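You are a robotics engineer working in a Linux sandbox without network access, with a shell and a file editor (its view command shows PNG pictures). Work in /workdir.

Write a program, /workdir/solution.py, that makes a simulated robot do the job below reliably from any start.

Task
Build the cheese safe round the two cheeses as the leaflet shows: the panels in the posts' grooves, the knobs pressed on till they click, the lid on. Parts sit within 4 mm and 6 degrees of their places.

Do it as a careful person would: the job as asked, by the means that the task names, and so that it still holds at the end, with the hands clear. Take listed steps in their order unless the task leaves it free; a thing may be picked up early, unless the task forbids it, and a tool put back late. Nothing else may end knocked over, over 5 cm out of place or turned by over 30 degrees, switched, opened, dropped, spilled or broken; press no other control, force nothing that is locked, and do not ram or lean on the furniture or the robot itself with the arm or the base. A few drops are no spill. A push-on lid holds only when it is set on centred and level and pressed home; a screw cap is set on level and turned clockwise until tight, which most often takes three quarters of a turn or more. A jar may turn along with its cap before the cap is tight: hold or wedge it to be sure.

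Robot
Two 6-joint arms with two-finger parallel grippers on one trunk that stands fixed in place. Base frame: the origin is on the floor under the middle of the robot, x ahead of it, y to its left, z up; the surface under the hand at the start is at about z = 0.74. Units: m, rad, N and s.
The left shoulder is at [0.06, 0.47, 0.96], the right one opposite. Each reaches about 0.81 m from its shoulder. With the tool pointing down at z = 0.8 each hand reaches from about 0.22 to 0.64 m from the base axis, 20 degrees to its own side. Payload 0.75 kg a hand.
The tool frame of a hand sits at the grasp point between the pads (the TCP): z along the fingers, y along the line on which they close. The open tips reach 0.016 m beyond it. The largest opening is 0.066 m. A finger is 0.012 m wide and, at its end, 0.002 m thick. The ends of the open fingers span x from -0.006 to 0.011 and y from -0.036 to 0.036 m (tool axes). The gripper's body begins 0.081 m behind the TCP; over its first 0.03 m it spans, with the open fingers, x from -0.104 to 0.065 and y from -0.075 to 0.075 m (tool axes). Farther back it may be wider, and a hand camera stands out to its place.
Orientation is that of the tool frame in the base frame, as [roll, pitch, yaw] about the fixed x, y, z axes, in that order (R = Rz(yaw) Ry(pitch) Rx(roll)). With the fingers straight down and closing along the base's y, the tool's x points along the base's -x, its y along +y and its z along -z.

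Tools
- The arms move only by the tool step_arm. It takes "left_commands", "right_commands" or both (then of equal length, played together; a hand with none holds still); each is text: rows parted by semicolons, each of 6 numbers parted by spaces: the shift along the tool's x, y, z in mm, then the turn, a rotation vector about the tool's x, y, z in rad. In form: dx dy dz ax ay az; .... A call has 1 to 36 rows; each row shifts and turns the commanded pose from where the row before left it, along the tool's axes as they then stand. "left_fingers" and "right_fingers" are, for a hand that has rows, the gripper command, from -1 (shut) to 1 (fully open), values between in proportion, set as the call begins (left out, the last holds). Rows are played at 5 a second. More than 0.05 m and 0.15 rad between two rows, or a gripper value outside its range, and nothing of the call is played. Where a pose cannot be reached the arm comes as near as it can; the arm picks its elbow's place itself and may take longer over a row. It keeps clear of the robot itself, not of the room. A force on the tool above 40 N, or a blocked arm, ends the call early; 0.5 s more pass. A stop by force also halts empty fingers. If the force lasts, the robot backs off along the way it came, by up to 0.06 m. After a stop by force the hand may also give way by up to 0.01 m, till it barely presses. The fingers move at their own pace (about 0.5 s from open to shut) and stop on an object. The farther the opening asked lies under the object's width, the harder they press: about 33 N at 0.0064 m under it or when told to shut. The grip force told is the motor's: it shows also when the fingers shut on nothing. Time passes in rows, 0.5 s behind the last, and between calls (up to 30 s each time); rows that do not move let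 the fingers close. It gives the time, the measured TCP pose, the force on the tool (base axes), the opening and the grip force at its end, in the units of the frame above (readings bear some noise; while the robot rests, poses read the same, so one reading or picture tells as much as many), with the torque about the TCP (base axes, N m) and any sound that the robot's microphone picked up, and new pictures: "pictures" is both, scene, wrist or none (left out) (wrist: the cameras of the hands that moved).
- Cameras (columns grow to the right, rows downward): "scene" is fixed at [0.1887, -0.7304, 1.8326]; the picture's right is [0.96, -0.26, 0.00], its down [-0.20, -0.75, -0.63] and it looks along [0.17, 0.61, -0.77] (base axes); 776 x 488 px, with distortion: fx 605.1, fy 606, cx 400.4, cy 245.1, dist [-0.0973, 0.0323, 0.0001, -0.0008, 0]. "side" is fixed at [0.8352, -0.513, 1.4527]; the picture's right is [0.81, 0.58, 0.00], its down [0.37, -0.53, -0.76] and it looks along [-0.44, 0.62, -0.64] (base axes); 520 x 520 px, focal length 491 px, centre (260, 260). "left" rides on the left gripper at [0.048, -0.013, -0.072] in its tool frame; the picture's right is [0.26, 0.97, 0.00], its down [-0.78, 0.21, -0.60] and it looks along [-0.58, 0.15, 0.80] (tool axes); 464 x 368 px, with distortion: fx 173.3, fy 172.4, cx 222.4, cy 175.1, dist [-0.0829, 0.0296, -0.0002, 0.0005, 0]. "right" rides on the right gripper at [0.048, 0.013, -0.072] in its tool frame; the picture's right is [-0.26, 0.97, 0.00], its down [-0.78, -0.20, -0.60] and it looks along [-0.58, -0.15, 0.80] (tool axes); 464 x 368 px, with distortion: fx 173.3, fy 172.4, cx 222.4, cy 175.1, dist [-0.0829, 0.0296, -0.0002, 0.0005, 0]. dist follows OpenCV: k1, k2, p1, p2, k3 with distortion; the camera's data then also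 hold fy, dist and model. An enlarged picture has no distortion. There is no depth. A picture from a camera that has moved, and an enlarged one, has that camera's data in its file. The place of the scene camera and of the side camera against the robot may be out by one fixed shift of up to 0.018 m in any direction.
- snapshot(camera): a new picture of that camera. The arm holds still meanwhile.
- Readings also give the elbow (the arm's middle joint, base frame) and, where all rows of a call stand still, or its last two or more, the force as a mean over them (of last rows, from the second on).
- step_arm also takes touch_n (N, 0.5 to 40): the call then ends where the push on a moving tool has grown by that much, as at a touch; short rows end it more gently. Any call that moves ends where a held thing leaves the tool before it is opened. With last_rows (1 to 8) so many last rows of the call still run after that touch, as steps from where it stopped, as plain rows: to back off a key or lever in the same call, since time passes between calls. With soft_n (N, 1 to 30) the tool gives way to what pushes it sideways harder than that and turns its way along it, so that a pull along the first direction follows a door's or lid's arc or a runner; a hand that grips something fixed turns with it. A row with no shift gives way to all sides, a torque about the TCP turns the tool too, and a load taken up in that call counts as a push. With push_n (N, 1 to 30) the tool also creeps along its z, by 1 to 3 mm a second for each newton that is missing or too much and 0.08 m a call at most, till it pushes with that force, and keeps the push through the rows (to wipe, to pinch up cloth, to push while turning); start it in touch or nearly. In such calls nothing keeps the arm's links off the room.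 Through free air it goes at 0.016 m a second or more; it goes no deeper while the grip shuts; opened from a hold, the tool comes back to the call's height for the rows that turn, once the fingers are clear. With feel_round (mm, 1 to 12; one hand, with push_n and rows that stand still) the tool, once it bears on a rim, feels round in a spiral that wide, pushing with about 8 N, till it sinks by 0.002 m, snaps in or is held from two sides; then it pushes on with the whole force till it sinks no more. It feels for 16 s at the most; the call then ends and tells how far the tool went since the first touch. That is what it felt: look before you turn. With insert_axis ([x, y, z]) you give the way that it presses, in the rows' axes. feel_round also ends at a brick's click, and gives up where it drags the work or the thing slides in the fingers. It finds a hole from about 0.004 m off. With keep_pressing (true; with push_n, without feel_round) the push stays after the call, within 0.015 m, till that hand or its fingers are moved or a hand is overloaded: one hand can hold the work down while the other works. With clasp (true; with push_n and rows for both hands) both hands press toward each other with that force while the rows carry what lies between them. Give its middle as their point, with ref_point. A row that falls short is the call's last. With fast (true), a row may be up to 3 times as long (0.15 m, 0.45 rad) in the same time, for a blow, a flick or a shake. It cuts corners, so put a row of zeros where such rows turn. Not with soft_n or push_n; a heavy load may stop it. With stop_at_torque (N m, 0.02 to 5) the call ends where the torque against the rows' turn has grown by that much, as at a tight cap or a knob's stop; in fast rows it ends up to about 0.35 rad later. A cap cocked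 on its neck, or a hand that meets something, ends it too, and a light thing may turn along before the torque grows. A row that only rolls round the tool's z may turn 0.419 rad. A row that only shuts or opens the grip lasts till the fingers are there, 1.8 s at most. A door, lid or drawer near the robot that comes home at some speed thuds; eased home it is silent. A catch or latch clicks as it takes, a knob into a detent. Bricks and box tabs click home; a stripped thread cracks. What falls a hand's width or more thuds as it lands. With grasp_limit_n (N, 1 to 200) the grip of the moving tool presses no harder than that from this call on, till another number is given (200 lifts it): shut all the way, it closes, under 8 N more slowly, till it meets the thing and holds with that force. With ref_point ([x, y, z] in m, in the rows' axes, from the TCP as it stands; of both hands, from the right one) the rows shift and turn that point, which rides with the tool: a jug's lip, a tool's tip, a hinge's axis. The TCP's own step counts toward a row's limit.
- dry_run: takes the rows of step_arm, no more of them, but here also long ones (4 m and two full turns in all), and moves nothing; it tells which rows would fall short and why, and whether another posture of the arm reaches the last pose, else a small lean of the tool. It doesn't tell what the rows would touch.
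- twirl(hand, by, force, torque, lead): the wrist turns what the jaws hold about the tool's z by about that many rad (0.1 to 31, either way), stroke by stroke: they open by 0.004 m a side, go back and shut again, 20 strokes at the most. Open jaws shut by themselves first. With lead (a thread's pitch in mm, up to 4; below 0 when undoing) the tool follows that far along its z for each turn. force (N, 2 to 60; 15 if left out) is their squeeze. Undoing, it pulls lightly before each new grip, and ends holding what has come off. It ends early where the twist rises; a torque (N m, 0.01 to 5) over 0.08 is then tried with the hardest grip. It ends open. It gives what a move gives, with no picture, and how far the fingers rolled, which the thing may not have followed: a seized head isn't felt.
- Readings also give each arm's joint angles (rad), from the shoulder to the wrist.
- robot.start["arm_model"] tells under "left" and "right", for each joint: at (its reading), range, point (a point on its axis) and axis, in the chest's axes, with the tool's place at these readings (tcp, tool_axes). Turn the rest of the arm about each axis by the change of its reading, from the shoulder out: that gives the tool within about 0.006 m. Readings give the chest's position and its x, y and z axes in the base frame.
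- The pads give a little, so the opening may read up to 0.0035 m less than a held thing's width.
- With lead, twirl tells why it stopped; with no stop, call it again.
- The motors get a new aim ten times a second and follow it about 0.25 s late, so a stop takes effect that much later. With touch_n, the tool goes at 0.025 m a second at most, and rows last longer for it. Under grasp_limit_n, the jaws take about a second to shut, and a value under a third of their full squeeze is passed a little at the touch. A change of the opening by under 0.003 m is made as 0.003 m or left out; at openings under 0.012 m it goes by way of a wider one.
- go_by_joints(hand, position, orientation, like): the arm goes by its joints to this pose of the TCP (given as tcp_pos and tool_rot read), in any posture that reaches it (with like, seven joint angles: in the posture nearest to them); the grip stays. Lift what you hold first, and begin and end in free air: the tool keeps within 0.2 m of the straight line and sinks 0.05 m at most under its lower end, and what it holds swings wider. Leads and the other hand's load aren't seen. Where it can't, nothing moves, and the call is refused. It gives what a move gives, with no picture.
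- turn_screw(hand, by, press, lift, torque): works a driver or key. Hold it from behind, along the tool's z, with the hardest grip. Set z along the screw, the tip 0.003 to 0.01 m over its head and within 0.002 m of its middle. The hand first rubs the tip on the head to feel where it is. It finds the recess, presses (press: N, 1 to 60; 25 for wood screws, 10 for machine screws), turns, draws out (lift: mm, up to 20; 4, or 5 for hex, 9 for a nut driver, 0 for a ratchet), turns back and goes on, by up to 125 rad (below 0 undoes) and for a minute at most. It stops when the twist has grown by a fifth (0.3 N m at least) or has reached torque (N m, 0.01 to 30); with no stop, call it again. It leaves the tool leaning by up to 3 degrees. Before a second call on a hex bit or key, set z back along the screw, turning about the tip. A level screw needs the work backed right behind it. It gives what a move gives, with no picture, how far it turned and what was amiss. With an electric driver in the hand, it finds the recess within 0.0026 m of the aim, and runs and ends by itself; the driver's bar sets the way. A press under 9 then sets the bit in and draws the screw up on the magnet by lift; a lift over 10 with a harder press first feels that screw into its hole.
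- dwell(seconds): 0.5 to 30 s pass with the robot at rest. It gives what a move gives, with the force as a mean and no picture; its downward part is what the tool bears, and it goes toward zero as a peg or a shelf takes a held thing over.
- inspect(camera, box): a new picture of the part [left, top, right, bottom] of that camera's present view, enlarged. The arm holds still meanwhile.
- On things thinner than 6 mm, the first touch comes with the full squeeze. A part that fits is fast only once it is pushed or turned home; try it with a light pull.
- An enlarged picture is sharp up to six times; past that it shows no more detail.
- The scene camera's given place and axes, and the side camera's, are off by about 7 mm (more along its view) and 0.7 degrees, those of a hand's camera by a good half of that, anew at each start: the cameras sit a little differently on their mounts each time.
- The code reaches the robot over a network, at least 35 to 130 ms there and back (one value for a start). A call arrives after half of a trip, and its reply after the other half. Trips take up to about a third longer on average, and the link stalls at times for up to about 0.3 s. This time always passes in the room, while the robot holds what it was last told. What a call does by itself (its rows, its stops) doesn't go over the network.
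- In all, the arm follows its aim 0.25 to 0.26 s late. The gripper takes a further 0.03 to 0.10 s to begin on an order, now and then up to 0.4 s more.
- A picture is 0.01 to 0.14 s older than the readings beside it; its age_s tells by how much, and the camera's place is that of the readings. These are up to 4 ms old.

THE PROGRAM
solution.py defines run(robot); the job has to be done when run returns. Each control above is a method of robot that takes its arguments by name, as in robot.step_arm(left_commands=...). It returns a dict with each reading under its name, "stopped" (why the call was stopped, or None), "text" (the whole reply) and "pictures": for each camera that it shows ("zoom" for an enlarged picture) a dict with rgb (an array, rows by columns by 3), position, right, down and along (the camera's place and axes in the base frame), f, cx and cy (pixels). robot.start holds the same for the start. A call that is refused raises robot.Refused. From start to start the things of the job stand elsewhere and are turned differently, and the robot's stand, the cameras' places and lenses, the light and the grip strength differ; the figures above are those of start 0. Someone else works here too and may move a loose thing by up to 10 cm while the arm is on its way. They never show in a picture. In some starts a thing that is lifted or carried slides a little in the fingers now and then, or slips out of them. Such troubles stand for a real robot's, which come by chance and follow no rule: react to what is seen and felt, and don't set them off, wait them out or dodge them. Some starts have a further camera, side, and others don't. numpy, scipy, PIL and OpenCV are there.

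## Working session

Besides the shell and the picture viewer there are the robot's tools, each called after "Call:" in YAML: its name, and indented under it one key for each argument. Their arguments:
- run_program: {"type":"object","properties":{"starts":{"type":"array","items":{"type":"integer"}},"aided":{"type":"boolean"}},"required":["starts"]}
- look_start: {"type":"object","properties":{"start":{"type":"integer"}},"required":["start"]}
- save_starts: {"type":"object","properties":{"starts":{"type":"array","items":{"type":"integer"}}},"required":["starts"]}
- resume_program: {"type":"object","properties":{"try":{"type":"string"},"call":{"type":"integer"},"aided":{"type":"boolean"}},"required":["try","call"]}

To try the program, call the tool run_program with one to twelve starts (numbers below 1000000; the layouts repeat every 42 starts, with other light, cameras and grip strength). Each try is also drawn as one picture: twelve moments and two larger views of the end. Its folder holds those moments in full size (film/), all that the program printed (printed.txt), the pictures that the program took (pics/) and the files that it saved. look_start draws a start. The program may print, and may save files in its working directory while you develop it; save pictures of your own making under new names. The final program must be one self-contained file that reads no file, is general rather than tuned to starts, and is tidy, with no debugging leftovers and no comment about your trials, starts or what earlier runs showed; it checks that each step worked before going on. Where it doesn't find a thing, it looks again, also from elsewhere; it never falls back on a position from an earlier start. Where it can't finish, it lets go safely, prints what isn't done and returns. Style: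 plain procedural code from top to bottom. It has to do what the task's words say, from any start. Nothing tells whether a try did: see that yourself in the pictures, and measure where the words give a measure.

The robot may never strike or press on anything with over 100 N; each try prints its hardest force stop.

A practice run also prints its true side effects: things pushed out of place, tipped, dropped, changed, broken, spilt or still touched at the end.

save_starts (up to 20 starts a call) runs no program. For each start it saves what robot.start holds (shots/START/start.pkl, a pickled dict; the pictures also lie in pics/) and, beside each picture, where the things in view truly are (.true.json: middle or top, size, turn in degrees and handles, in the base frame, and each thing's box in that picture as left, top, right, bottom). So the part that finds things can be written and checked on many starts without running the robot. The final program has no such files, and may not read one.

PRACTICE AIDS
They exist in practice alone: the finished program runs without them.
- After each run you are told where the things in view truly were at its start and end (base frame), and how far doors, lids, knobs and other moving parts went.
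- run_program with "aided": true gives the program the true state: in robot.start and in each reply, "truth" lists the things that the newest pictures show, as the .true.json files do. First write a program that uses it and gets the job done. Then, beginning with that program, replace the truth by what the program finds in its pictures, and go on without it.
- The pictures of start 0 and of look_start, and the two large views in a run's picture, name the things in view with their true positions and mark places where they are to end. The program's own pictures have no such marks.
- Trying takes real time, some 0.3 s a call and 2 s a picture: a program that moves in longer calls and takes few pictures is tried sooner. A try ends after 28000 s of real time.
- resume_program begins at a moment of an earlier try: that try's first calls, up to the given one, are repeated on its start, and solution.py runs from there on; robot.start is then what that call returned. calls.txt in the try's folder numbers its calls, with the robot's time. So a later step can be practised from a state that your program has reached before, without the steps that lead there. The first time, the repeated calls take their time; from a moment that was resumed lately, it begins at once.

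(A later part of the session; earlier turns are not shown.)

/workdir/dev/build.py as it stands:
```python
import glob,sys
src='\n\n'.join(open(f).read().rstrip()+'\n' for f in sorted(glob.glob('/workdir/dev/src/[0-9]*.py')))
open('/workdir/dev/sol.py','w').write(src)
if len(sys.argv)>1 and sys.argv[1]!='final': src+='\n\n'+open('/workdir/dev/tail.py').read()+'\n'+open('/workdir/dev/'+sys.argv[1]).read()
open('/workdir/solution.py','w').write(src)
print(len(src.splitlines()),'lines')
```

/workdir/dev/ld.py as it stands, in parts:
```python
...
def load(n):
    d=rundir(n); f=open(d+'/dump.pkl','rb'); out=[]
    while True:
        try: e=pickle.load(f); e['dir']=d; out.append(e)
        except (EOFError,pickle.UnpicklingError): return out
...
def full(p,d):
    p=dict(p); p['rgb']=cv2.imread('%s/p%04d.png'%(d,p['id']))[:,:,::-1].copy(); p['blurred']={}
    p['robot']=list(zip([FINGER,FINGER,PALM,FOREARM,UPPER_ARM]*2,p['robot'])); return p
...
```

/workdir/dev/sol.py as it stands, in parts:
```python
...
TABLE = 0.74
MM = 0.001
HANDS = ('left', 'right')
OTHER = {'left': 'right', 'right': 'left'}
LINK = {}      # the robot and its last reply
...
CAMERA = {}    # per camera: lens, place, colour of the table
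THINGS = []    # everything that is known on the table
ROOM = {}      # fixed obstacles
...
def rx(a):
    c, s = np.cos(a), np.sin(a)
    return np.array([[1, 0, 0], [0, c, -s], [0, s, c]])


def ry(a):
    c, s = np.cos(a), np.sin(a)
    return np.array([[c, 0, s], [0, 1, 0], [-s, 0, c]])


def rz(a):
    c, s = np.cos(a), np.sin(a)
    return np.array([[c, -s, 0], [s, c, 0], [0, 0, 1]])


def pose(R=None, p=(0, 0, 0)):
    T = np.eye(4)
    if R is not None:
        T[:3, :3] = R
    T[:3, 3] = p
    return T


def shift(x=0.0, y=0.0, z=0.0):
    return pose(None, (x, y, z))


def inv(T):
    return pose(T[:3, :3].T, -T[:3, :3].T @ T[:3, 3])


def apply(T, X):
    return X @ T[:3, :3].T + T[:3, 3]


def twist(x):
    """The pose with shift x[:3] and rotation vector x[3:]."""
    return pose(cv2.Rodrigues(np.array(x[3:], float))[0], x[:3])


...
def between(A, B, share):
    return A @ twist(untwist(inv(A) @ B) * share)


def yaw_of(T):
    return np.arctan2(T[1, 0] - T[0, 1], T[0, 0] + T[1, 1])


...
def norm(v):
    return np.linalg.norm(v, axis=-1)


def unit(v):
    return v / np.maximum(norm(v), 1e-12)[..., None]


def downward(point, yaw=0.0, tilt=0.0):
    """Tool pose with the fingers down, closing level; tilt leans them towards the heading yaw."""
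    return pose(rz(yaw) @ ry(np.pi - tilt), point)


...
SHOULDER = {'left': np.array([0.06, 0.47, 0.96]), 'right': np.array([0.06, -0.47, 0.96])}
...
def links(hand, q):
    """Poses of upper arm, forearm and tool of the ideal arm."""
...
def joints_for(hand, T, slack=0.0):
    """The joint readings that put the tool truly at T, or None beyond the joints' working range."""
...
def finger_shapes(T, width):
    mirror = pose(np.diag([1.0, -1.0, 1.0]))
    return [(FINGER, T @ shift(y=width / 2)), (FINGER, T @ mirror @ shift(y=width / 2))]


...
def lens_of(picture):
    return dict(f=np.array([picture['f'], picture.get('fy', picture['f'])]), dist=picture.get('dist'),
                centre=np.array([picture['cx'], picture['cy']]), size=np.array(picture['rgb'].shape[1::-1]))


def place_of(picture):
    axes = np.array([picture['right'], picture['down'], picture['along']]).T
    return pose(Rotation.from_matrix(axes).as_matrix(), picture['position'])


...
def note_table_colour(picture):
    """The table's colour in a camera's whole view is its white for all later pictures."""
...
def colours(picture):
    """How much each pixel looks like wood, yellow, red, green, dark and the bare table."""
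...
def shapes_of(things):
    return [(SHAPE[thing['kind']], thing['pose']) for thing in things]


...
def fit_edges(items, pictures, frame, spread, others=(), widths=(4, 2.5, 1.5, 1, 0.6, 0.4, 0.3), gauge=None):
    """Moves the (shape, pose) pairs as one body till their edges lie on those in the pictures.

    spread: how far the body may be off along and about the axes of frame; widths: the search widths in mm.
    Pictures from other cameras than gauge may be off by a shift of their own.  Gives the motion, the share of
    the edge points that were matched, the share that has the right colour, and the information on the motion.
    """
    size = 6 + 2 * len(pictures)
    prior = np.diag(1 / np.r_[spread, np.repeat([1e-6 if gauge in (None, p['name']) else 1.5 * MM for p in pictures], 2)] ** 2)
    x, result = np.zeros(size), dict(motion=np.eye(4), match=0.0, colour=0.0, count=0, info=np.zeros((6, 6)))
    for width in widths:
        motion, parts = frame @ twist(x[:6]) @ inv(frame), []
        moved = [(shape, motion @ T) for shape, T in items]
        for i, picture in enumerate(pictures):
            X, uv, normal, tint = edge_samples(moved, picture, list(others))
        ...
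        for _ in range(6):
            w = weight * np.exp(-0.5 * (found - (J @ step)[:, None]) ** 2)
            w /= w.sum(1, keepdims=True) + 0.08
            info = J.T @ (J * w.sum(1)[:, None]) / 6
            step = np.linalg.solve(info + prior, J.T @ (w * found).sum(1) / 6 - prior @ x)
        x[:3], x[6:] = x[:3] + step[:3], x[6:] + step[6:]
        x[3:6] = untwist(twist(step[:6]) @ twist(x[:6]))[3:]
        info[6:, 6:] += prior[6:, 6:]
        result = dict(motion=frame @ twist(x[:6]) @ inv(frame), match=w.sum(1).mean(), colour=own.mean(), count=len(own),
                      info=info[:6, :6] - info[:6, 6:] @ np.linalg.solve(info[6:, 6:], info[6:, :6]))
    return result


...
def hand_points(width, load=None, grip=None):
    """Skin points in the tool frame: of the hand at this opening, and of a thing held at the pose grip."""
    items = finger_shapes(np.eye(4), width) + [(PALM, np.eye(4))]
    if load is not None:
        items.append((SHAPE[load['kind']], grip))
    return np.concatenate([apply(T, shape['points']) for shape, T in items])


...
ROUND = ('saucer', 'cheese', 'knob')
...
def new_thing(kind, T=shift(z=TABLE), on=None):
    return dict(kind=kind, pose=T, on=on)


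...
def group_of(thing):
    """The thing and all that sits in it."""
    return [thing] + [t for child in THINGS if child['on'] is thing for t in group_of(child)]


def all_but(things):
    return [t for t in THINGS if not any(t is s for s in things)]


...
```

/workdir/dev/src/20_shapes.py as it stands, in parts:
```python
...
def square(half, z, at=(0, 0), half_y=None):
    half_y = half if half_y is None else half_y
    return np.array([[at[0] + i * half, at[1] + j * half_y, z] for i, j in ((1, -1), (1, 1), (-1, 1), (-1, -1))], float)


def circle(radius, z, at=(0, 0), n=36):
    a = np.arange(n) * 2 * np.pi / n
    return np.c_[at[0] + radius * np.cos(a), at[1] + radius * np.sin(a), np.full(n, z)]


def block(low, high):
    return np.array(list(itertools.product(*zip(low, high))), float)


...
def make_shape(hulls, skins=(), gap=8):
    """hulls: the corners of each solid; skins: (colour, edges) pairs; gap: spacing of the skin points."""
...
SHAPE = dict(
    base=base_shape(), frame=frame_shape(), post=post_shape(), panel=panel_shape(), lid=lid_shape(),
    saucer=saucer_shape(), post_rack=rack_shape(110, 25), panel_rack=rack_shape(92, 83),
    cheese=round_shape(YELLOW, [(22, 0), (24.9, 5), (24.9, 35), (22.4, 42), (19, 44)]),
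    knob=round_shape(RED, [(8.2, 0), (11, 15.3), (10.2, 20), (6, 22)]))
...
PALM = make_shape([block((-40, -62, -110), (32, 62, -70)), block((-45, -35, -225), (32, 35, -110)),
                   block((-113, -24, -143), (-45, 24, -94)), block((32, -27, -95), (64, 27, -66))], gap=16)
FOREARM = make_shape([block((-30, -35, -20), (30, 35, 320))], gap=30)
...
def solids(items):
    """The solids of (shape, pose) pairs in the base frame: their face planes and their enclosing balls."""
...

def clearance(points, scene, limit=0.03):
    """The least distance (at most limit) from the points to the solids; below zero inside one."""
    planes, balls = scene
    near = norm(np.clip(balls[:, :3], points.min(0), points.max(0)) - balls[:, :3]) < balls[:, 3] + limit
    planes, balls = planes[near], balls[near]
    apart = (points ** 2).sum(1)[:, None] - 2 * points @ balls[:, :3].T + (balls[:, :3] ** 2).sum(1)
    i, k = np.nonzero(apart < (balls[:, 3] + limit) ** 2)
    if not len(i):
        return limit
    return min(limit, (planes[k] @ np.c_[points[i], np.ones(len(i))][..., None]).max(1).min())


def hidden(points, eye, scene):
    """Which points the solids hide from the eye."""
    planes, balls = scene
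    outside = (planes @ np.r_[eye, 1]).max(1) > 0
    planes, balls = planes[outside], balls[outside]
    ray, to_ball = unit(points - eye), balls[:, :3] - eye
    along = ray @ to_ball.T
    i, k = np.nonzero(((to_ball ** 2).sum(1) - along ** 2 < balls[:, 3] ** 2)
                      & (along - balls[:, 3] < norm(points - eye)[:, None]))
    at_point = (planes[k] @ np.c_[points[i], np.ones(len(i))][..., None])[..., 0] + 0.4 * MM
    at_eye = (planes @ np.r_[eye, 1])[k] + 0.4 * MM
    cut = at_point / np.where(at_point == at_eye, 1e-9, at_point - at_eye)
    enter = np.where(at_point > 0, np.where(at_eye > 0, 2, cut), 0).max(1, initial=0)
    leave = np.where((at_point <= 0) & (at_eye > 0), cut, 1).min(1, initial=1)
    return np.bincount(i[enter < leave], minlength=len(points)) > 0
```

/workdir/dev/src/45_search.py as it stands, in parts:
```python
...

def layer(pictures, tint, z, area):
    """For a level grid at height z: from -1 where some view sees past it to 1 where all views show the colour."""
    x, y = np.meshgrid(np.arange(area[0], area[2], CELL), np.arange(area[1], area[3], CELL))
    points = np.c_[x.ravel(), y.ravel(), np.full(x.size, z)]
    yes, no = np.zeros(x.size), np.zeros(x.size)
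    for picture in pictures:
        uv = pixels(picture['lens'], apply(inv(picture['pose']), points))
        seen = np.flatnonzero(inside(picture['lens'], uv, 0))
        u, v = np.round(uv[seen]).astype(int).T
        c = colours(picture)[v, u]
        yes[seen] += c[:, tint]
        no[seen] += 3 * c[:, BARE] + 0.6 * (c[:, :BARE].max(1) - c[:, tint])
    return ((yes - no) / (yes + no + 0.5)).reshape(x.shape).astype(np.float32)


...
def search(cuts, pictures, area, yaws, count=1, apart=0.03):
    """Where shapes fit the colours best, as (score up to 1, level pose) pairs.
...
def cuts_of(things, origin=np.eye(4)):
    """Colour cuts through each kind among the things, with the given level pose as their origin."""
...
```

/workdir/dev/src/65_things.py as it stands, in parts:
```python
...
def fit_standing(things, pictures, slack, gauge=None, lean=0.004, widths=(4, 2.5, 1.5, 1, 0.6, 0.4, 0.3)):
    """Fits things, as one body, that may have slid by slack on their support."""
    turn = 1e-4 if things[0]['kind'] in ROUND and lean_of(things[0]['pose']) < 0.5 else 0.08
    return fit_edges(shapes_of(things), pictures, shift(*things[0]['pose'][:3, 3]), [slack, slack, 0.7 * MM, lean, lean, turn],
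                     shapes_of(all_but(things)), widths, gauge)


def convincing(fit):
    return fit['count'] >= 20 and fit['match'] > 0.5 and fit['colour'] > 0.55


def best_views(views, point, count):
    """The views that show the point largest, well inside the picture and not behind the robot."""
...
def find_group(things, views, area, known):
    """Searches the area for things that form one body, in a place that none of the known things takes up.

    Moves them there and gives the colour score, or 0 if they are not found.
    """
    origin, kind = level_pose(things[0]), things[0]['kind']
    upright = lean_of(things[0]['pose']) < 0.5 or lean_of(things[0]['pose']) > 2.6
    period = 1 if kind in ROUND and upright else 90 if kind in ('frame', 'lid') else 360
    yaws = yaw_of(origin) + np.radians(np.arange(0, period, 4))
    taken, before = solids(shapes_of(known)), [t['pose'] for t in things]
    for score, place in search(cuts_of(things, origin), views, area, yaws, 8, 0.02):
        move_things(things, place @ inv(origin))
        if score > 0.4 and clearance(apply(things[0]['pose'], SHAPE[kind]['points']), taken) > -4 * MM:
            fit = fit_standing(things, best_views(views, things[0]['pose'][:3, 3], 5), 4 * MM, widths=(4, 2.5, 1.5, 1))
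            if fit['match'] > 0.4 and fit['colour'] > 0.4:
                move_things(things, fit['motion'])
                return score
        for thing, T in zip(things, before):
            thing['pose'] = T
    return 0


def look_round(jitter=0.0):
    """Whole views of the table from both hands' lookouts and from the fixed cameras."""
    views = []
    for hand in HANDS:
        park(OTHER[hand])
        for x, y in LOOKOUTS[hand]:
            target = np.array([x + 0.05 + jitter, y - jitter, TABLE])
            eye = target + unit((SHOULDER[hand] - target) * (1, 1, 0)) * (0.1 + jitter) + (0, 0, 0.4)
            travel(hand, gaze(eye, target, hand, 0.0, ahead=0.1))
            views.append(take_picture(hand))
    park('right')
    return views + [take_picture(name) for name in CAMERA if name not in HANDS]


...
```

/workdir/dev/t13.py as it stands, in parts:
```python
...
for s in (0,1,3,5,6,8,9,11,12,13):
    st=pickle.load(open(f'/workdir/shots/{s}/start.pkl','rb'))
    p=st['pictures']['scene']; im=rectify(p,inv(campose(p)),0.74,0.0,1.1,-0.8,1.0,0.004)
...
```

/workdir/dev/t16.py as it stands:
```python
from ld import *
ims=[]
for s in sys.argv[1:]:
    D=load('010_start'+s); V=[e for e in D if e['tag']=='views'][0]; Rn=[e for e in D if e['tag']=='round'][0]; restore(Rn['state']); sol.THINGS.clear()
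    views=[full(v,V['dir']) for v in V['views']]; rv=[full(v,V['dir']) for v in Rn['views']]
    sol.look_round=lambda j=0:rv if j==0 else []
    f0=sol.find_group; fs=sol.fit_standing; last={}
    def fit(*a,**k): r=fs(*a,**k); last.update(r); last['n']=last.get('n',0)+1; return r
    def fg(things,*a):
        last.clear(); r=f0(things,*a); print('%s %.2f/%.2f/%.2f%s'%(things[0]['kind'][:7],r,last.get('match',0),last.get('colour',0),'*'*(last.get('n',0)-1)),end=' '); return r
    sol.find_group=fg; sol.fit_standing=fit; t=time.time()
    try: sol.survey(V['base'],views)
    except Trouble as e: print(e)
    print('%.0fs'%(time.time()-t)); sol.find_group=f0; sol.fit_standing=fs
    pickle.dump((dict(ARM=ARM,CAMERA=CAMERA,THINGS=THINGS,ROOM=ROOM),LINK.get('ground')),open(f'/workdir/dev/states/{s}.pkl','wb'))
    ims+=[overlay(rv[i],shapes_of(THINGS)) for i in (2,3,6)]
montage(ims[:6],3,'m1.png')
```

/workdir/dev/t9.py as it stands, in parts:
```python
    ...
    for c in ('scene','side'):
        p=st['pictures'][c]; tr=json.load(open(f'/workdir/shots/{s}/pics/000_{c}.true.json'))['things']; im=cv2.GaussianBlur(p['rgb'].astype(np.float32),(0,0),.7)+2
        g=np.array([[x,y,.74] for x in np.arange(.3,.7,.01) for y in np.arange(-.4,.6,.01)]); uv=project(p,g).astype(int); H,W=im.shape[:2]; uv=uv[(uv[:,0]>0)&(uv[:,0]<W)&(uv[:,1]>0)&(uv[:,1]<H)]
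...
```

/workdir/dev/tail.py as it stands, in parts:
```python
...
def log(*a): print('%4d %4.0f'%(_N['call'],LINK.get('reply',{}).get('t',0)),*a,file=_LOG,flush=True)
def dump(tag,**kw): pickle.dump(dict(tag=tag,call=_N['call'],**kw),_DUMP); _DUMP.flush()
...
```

View /workdir/dev/m1.png

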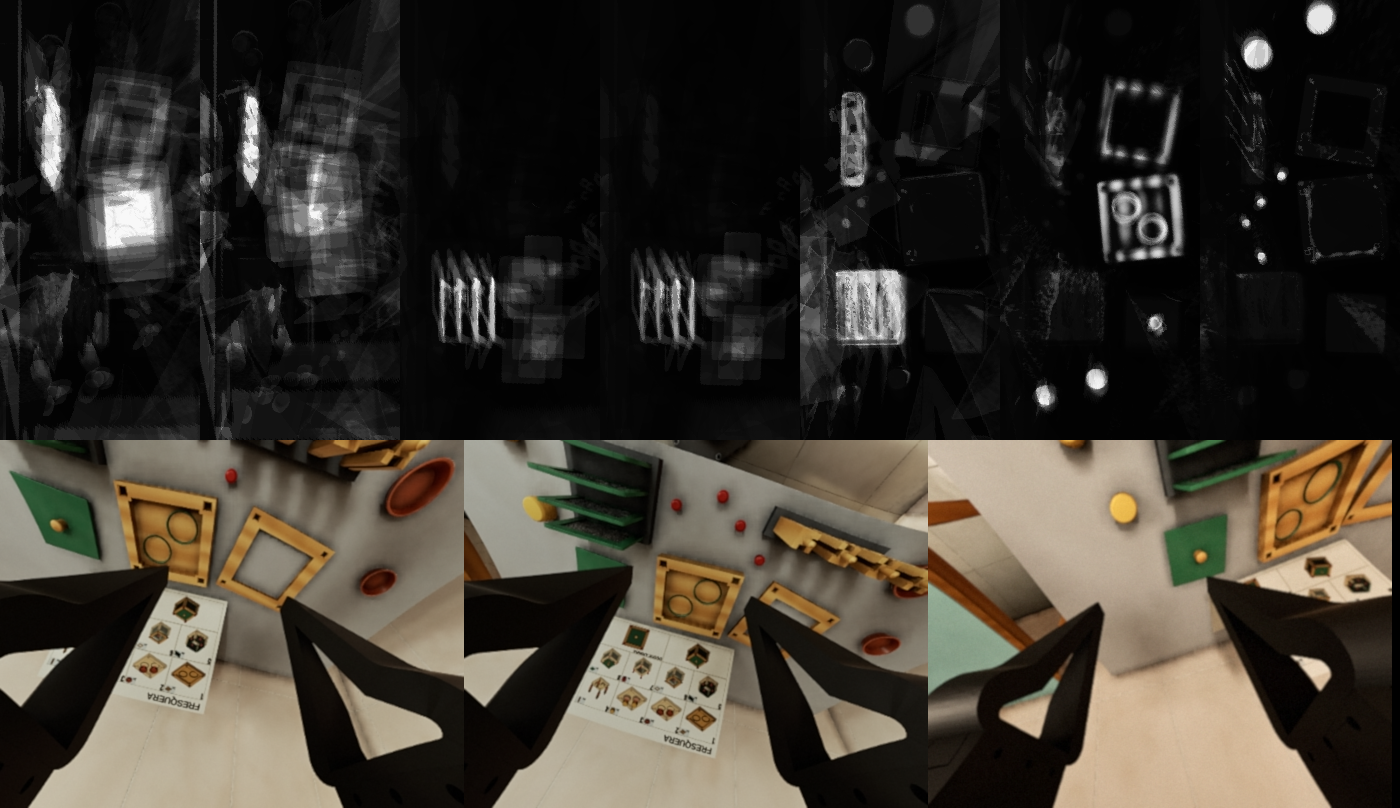

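```bash
cd /workdir/dev && python - <<'E'
s=open('/workdir/dev/src/45_search.py').read()
s=s.replace('''def layer(pictures''','''def free_of_robot(picture):
    """A coarse mask (one cell for 8 pixels each way) of where the arms do not stand in the picture."""
    if 'free' not in picture:
        lens = picture['lens']
        u, v = np.meshgrid(np.arange(4.0, lens['size'][0] + 8, 8), np.arange(4.0, lens['size'][1] + 8, 8))
        xy = (np.c_[u.ravel(), v.ravel()] - lens['centre']) / lens['f']
        xy = cv2.undistortPoints(xy[:, None], np.eye(3), lens['dist'])[:, 0]
        far = apply(picture['pose'], 2 * np.c_[xy, np.ones(len(xy))])
        picture['free'] = ~hidden(far, picture['pose'][:3, 3], solids(picture['robot'])).reshape(u.shape)
    return picture['free']


def layer(pictures''')
s=s.replace("c = colours(picture)[v, u]\n","c = colours(picture)[v, u] * free_of_robot(picture)[v // 8, u // 8, None]\n")
open('/workdir/dev/src/45_search.py','w').write(s)
s=open('/workdir/dev/src/65_things.py').read()
a=s.index("    taken, before ="); b=s.index("def look_round")
s=s[:a]+'''    taken, before = solids(shapes_of(known)), [t['pose'] for t in things]
    places = search(cuts_of(things, origin), views, area, yaws, 8, 0.02)
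    best, merit, first = before, 0, None
    for score, place in places:
        for thing, T in zip(things, before):
            thing['pose'] = place @ inv(origin) @ T
        cores = solids(shapes_of(things))[1][:, :3]
        if score < max(0.2, 0.75 * (first or 0)) or clearance(cores, taken) < 0:
            continue
        fit = fit_standing(things, best_views(views, things[0]['pose'][:3, 3], 5), 4 * MM, widths=(4, 2.5, 1.5, 1))
        if convincing(fit) and score * fit['match'] * fit['colour'] > merit:
            best, merit = [fit['motion'] @ t['pose'] for t in things], score * fit['match'] * fit['colour']
            first = first or score
    for thing, T in zip(things, best):
        thing['pose'] = T
    return merit


'''+s[b:]
s=s.replace("Moves them there and gives the colour score, or 0","Moves them there and gives the merit of the match, or 0")
open('/workdir/dev/src/65_things.py','w').write(s)
E
python build.py; python t16.py 1 3 5 8
```

```text
1125 lines
frame 0.76/0.90/0.99 lid 0.72/0.86/0.97 panel_r 0.23/0.63/0.63* post_ra 0.19/0.77/0.92 saucer 0.44/0.81/0.88* saucer 0.39/0.81/0.88 cheese 0.51/0.84/0.72* cheese 0.35/0.84/0.72 knob 0.77/0.84/1.00*** knob 0.73/0.84/1.00** knob 0.69/0.84/1.00* knob 0.69/0.84/1.00 11s
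frame 0.76/0.89/1.00 lid 0.70/0.87/0.97 panel_r 0.35/0.69/0.70** post_ra 0.22/0.67/0.75* saucer 0.45/0.79/0.91* saucer 0.39/0.79/0.91 cheese 0.44/0.79/0.85* cheese 0.44/0.79/0.85 knob 0.76/0.89/1.00*** knob 0.74/0.89/1.00** knob 0.74/0.89/1.00* knob 0.70/0.89/1.00 10s
frame 0.78/0.90/1.00 lid 0.68/0.83/0.96 panel_r 0.32/0.65/0.68** post_ra 0.23/0.80/0.91 saucer 0.46/0.82/0.88 saucer 0.29/0.60/0.64* cheese 0.35/0.77/0.78* cheese 0.32/0.77/0.78 knob 0.74/0.85/1.00*** knob 0.72/0.85/1.00** knob 0.72/0.85/1.00* knob 0.71/0.85/1.00 11s
frame 0.77/0.90/0.99 lid 0.70/0.85/0.97 panel_r 0.30/0.76/0.76** post_ra 0.24/0.63/0.70* saucer 0.44/0.81/0.85* saucer 0.43/0.81/0.85 cheese 0.55/0.80/0.81* cheese 0.48/0.80/0.81 knob 0.74/0.87/1.00*** knob 0.74/0.87/1.00** knob 0.73/0.87/1.00* knob 0.69/0.87/1.00 12s
```

View /workdir/dev/m1.png

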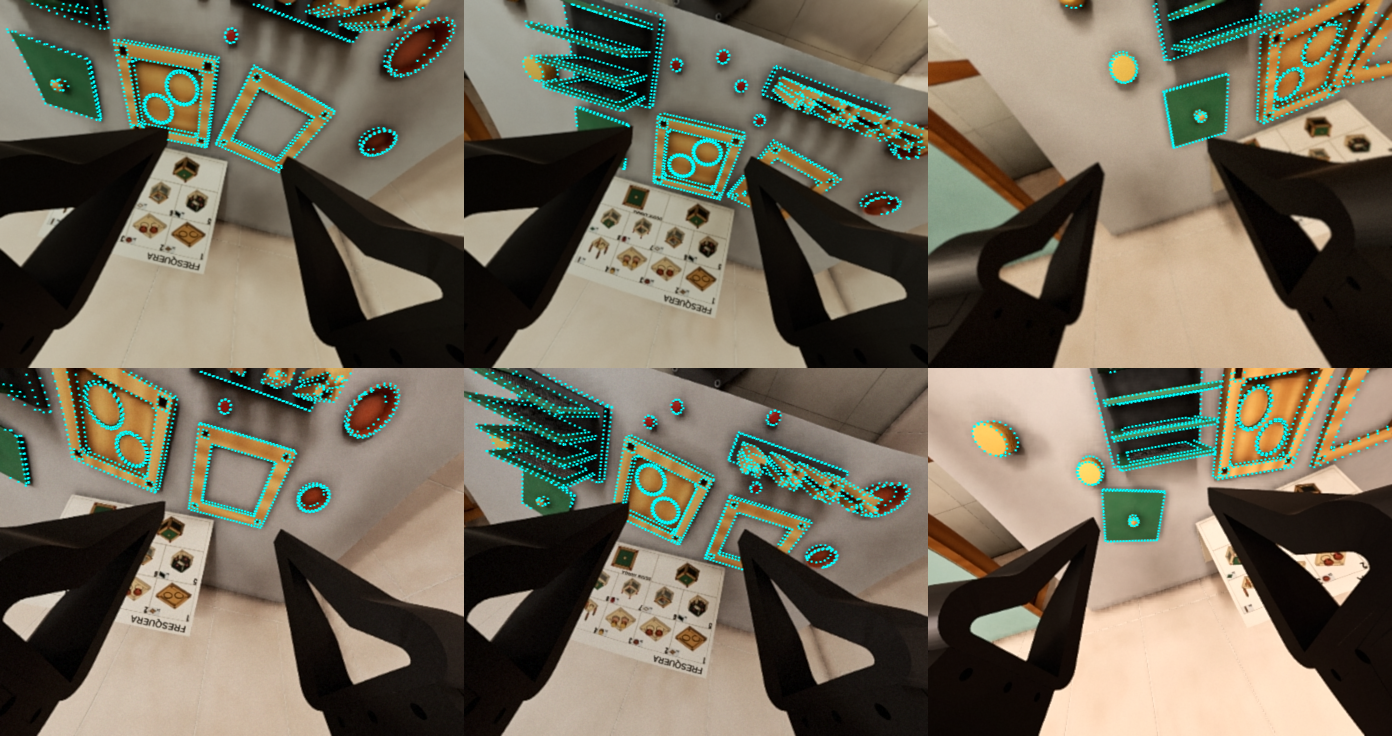

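```bash
cd /workdir/dev
python - <<'E'
s=open('/workdir/dev/src/20_shapes.py').read()
a=s.index("def clearance("); b=s.index("def hidden(")
s=s[:a]+'''def distances(points, scene, limit=0.03):
    """Each point's distance (at most limit) from the solids; below zero inside one."""
    planes, balls = scene
    near = norm(np.clip(balls[:, :3], points.min(0), points.max(0)) - balls[:, :3]) < balls[:, 3] + limit
    planes, balls = planes[near], balls[near]
    apart = (points ** 2).sum(1)[:, None] - 2 * points @ balls[:, :3].T + (balls[:, :3] ** 2).sum(1)
    out = np.full(len(points), limit)
    for faces, close in zip(planes, (apart < (balls[:, 3] + limit) ** 2).T):
        out[close] = np.minimum(out[close], (faces[:, :3] @ points[close].T + faces[:, 3:]).max(0))
    return out


def clearance(points, scene, limit=0.03):
    return distances(points, scene, limit).min()


'''+s[b:]
open('/workdir/dev/src/20_shapes.py','w').write(s)
s=open('/workdir/dev/src/40_vision.py').read()
s=s.replace('''        result = dict(motion=frame @ twist(x[:6]) @ inv(frame), match=w.sum(1).mean(), colour=own.mean(), count=len(own),
''','''        even = np.linalg.eigvals(np.linalg.solve(J[:, :2].T @ J[:, :2] + np.eye(2), 6 * info[:2, :2])).real.min()
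        result = dict(motion=frame @ twist(x[:6]) @ inv(frame), match=even, colour=own.mean(), count=len(own),
''')
s=s.replace('''Gives the motion, the share of
    the edge points that were matched, the share that has the right colour, and the information on the motion.''','''Gives the motion, the share of
    the edge points that were matched (the worst over the level directions), the share that has the right colour,
    and the information on the motion.''')
open('/workdir/dev/src/40_vision.py','w').write(s)
E
cat > src/70_plan.py <<'E'
# ---------------------------------------------------------------- planning grasps
# Per kind, in mm: where the pads take it, how many like ways round it can be taken, its width there, the opening
# to come with, how far above its seat it starts to enter it, how high it is brought, and the points that enter.

PAD = shift(x=2.5 * MM, z=6 * MM)
BACK = 0.05
TILTS = np.radians([0, 15, -15, 30, -30, 42, -42, 52])
HANDLING = dict(
    base=dict(at=(0, 88.2, 23), ways=4, width=23, opening=40, entry=0, rise=3),
    saucer=dict(at=(0, 32.6, 16.5), ways=18, width=4, opening=16, entry=4, rise=34, ends=circle(30, 0, n=4)),
    cheese=dict(at=(0, 0, 30), ways=18, width=49.5, opening=66, entry=17, rise=38, ends=circle(22, 0, n=4)),
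    post=dict(at=(0, 0, 100), ways=4, width=25.5, opening=40, entry=17, rise=34, ends=square(10, -17)),
    panel=dict(at=(0, 0, 106), ways=2, width=6, opening=22, entry=116, rise=152, ends=square(78, 0, half_y=3)),
    frame=dict(at=(0, 85, 12.5), ways=4, width=29.5, opening=46, entry=23, rise=40, ends=square(85, 0)),
    knob=dict(at=(0, 0, 15), ways=18, width=21, opening=38, entry=11, rise=30, ends=circle(8, 0, n=4)),
    lid=dict(at=(0, 0, 29), ways=16, width=24, opening=42, entry=8, rise=42, ends=square(68, 0)))
SYMMETRY = dict(base=1, saucer=18, cheese=18, post=1, panel=2, frame=4, knob=18, lid=4)


def size_of(thing, key):
    return HANDLING[thing['kind']][key] * MM


def turns(n):
    return [pose(rz(2 * np.pi * k / n)) for k in range(n)]


def grasps_of(kind):
    """Tool poses in a thing's own frame for taking it from above, each with what its tilt costs."""
    how = HANDLING[kind]
    at = pose(rx(-0.25 if kind == 'saucer' else 0), np.array(how['at']) * MM)
    return [(turn @ at @ downward((0, 0, 0), yaw, tilt) @ inv(PAD), 1.6 * tilt ** 2 + 0.15 * (tilt < 0))
            for tilt in TILTS for turn in turns(how['ways']) for yaw in ((0, np.pi) if how['at'][1] else (0,))]


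def strain(q):
    """How unwelcome a posture is: stretched out, near a joint's end or with the forearm rolled far."""
    over = np.array([0.8 - q[2], 0.55 - q[4], abs(q[3]) - 1.0, abs(q[5]) - 2.3, q[2] - 2.35, q[1] - 0.9])
    return float(np.maximum(over, 0) @ (2.5, 2, 0.4, 0.7, 1, 1) + 0.03 * abs(q[5]))


def stance_of(hand, thing, rise, cheap=False):
    """A function that tells what it costs to take or leave the thing with the tool at a pose (infinite: no way).

    The tool also has to get BACK from there with open fingers, and rise with the thing.
    """
    points = hand_points(size_of(thing, 'opening'))
    margin = np.interp(-points[:, 2], (-0.012, 0.01, 0.06), (0.001, 0.004, 0.009))
    scene, known = solids(shapes_of(all_but(group_of(thing))) + list(ROOM.values())), {}

    def cost(T):
        key = np.round(T, 4).astype(np.float32).__add__(0).tobytes()
        if key not in known:
            poses = [T, T @ shift(z=-BACK), shift(z=rise) @ T]
            postures = [joints_for(hand, P) for P in poses]
            if any(q is None for q in postures):
                known[key] = np.inf
            else:
                room = 3 if cheap else min(min((distances(apply(P, points), scene) / margin).min() for P in poses),
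                                           clearance(apply(links(hand, postures[0])[1], FOREARM['points']), scene) / 0.009)
                known[key] = max(map(strain, postures)) + (np.inf if room < 1 else 0.5 * max(0, 2.5 - room))
        return known[key]
    return cost


def like_poses(thing, seats):
    return [seat @ turn for seat in seats for turn in turns(SYMMETRY[thing['kind']])]


def plan_carry(hand, thing, seats, rise=None, start=None):
    """The cheapest grasp with which a hand takes the thing and, if seats are given, sets it into one.

    Gives the cost and the grasp.
    """
    taking = stance_of(hand, thing, min(size_of(thing, 'rise'), 0.034))
    leaving = stance_of(hand, thing, size_of(thing, 'rise') if rise is None else rise)
    start, goals, best = thing['pose'] if start is None else start, like_poses(thing, seats), (np.inf, None)
    for grasp, cost in grasps_of(thing['kind']):
        if cost < best[0]:
            cost += taking(start @ grasp)
        if cost < best[0] and goals:
            cost += min(leaving(goal @ grasp) for goal in goals)
        if cost < best[0]:
            best = cost, grasp
    return best


def footprint_gap(items, spots, radius):
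    """How far a disc at each spot on the table stays from (shape, pose) pairs, seen from above."""
    gap = np.full(len(spots), 1.0)
    for shape, T in items:
        sides = ConvexHull(apply(T, shape['corners'])[:, :2]).equations
        gap = np.minimum(gap, (spots @ sides[:, :2].T + sides[:, 2]).max(1) - radius)
    return gap


def table_spots(inset, step):
    """A grid of places within the ground that the things stood on at first, at least inset from its border."""
    spots = np.array([(x, y) for x in np.arange(0.26, 0.74, step) for y in np.arange(-0.4, 0.8, step)])
    return spots[(spots @ LINK['ground'][:, :2].T + LINK['ground'][:, 2]).max(1) < -inset]


def plan_set_down(hand, thing, then, seats=(), keep_off=()):
    """A free spot to which one hand takes the thing, so that the hand 'then' can take it on to a seat.

    Gives the cost, the first hand's grasp and the spot.
    """
    half = np.abs(SHAPE[thing['kind']]['corners'][:, :2]).max()
    spots = table_spots(0.6 * half, 0.02)
    gap = footprint_gap(shapes_of(all_but([thing])) + list(keep_off), spots, half)
    stretch = sum(np.maximum(0, np.abs(norm(spots - SHOULDER[h][:2]) - 0.38) - 0.1) ** 2 for h in (hand, then))
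    order = np.argsort(stretch + 0.6 * np.maximum(0, 0.06 - gap) + 0.02 * norm(spots - thing['pose'][:2, 3]))
    best, tried = (np.inf, None, None), []
    for spot in spots[order][gap[order] > 0.015]:
        if len(tried) >= (30 if best[1] is None else 5):
            break
        if any(norm(spot - other) < 0.03 for other in tried):
            continue
        tried.append(spot)
        T = pose(rz(0 if thing['kind'] in ('frame', 'lid') else yaw_of(thing['pose'])), (*spot, TABLE))
        outline = apply(T, SHAPE[thing['kind']]['points'])
        if clearance(outline, solids(shapes_of(all_but([thing])) + list(keep_off))) < 0.012:
            continue
        cost, grasp = plan_carry(hand, thing, [T], 0.034)
        if cost < best[0]:
            cost += plan_carry(then, thing, seats, start=T)[0]
        if cost < best[0]:
            best = cost, grasp, T
    return best


def plan_handover(giver, thing, seats):
    """How one hand takes a panel by an upper corner and passes it to the other, which sets it into a seat.

    Gives the cost, both grasps and the panel's pose at the meeting.
    """
    taker, opening = OTHER[giver], size_of(thing, 'opening')
    taking, leaving = stance_of(giver, thing, 0.034), stance_of(taker, thing, size_of(thing, 'rise'))
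    firsts = [(turn @ shift(x=-0.062, z=0.104) @ downward((0, 0, 0), yaw, tilt * np.cos(yaw)) @ inv(PAD), 0.2 * tilt)
              for turn in turns(2) for yaw in (0, np.pi) for tilt in np.radians([35, 45, 55, 65, 75])]
    firsts = [(g, cost + taking(thing['pose'] @ g)) for g, cost in firsts]
    seconds = [(g, cost + min(leaving(goal @ g) for goal in like_poses(thing, seats))) for g, cost in grasps_of('panel')]
    meetings = [pose(rz(yaw) @ ry(pitch), (x, y, 0.95)) @ turn for x in (0.27, 0.36) for y in (-0.07, 0, 0.07, 0.14)
                for yaw in np.radians([70, 90, 110]) for pitch in (-0.3, 0, 0.3) for turn in turns(2)]
    scene, points = solids(shapes_of(all_but([thing])) + list(ROOM.values())), hand_points(opening)
    best, stances = (np.inf, None, None, None), {hand: stance_of(hand, thing, 0.0, cheap=True) for hand in HANDS}
    for (first, a), (second, b) in sorted(itertools.product(firsts, seconds), key=lambda pair: pair[0][1] + pair[1][1]):
        if a + b >= best[0]:
            break
        hand_at = lambda T: solids(finger_shapes(T, opening) + [(PALM, T)])
        gap = min(clearance(apply(second @ shift(z=-back), points), hand_at(first)) for back in (0, BACK / 2, BACK))
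        for T in meetings if gap > 0.012 else []:
            cost = a + b + 40 * (0.03 - gap) + stances[giver](T @ first) + stances[taker](T @ second)
            if cost < best[0] and clearance(apply(T, np.r_[SHAPE['panel']['points'], apply(first, points)]), scene) > 0.025:
                best = cost, first, second, T
    return best


# ---------------------------------------------------------------- the safe's seats, and where to build it

SEATS = dict(
    saucer=[shift(a * MM, a * MM, 10 * MM) for a in (29.5, -29.5)],
    cheese=[shift(a * MM, a * MM, 14 * MM) for a in (29.5, -29.5)],
    post=[turn @ shift(-85 * MM, -85 * MM, 28 * MM) for turn in turns(4)],
    panel=[turn @ shift(0, 85 * MM, 28 * MM) for turn in turns(4)],
    frame=[shift(z=144 * MM)],
    knob=[turn @ shift(85 * MM, 85 * MM, 156 * MM) for turn in turns(4)],
    lid=[shift(z=148 * MM)])
WHOLE_SAFE = make_shape([block((-100, -100, 0), (100, 100, 156))], gap=50)


def swept(A, B, margin):
    """The space that the base takes up on its way from A to B."""
    outline = block((-0.1 - margin, -0.1 - margin, 0), (0.1 + margin, 0.1 + margin, 0.028))
    return make_shape([np.r_[apply(A, outline), apply(B, outline)] / MM], gap=1000), np.eye(4)


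def reach_cost(site):
    """What it costs to reach the highest and the farthest seats with the base at the site."""
    total = 0
    for kind, hands in (('panel', HANDS), ('post', ['left'])):
        thing, grasps = new_thing(kind), grasps_of(kind)
        stances = [stance_of(hand, thing, size_of(thing, 'rise'), cheap=True) for hand in hands]
        for seat in SEATS[kind]:
            best = 6
            for (grasp, cost), stance in itertools.product(grasps, stances):
                if cost < best:
                    best = min(best, cost + stance(site @ seat @ grasp))
            total += best
    return total


def building_sites(base):
    """Poses to which the base can slide, the best first, each with the things that lie in the way."""
    racks = shapes_of([t for t in THINGS if t['kind'].endswith('rack')])
    loose = [t for t in THINGS if t['on'] is None and t['kind'] in SEATS]
    spots = table_spots(0.07, 0.015)
    spots = spots[(footprint_gap(racks, spots, 0.1) > 0) & (norm(spots - SHOULDER['left'][:2]) < 0.58)]
    sites = []
    for site in [base['pose']] + [pose(rz(yaw), (*spot, TABLE)) for spot in spots for yaw in {yaw_of(base['pose'])}]:
        way = solids([swept(base['pose'], site, 0)])
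        gap = min(clearance(apply(T, shape['points']), way) for shape, T in racks)
        if gap > 0.012 or site is base['pose']:
            blocking = [t for t in loose if clearance(apply(t['pose'], SHAPE[t['kind']]['points']), way) < 0.012]
            blocking = [] if site is base['pose'] else blocking
            effort = sum(0.3 if t['kind'] in ROUND else 1.2 for t in blocking) + 0.3 * (site is not base['pose'])
            sites.append((reach_cost(site) + effort + 20 * (0.03 - gap) + norm(site[:3, 3] - base['pose'][:3, 3]), site, blocking))
    return [entry[1:] for entry in sorted(sites, key=lambda entry: entry[0])]


def plan_slide(base, site):
    """The hand and the grasp on the base's wall with which it is drawn to the site, or None."""
    options, ahead = [], unit(site[:3, 3] - base['pose'][:3, 3])
    for hand in HANDS:
        stance = stance_of(hand, base, 0.003)
        for grasp, cost in grasps_of('base'):
            leading = unit((base['pose'] @ grasp)[:2, 3] - base['pose'][:2, 3]) @ ahead[:2]
            cost += 0.8 * (1 - leading) + max(stance(between(base['pose'], site, s) @ grasp) for s in np.linspace(0, 1, 6))
            options.append((cost, hand, grasp))
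    cost, hand, grasp = min(options, key=lambda option: option[0])
    return (hand, grasp) if cost < np.inf else None
E
cat > mkstates.py <<'E'
from ld import *
import json
def make(s):
    st=pickle.load(open(f'/workdir/shots/{s}/start.pkl','rb')); T={}
    for c in st['pictures']:
        for t in json.load(open(f'/workdir/shots/{s}/pics/000_{c}.true.json'))['things']: T[(t['name'],tuple(t['centre']))]=t
    get=lambda n:[t for t in T.values() if n in t['name']]
    P=lambda t,z=0:pose(rz(np.radians(t['yaw'])),(*t['centre'][:2],TABLE+z)); th=[]
    for k,n in (('base','base'),('frame','frame'),('lid',' lid'),('saucer','saucer'),('cheese','hard cheese'),('knob','knob')): th+=[new_thing(k,P(t)) for t in get(n)]
    for k,z in (('post',.022),('panel',.005)):
        L=get(k); c=np.array([t['centre'][:2] for t in L])
        if len(L)<4: print(s,'few',k,len(L))
        d=c[c[:,1].argmax()]-c[c[:,1].argmin()]; yaw=np.arctan2(d[1],d[0]) if k=='post' else np.radians(L[0]['yaw'])
        r=new_thing(k+'_rack',pose(rz(yaw),(*c.mean(0),TABLE))); th+=[r]+[new_thing(k,P(t,z),r) for t in L]
    for c in ('scene','side','left','right'):
        p=st['pictures'][c]; pic=dict(name=c,rgb=p['rgb'],lens=lens_of(p),pose=place_of(p),robot=[]); CAMERA[c]={}; note_table_colour(pic)
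        for sc,pl in search(cuts_of([new_thing('knob')]),[pic],(.24,-.35,.68,.5),[0],8,.02):
            K=[t for t in th if t['kind']=='knob']
            if sc>.3 and len(K)<4 and footprint_gap(shapes_of(th),pl[None,:2,3],.01)[0]>(0.012 if c=='scene' else .025): th.append(new_thing('knob',pl@shift(z=TABLE)))
    return th
S={s:make(s) for s in range(40)}; print([len(v) for v in S.values()]); pickle.dump(S,open('states/layouts.pkl','wb'))
E
python build.py; python mkstates.py
```

```text
1354 lines
[21, 21, 21, 21, 21, 21, 21, 21, 21, 21, 21, 21, 21, 21, 21, 21, 21, 21, 21, 21, 21, 21, 21, 21, 21, 21, 21, 21, 20, 21, 21, 21, 21, 21, 21, 21, 21, 21, 21, 21]
```

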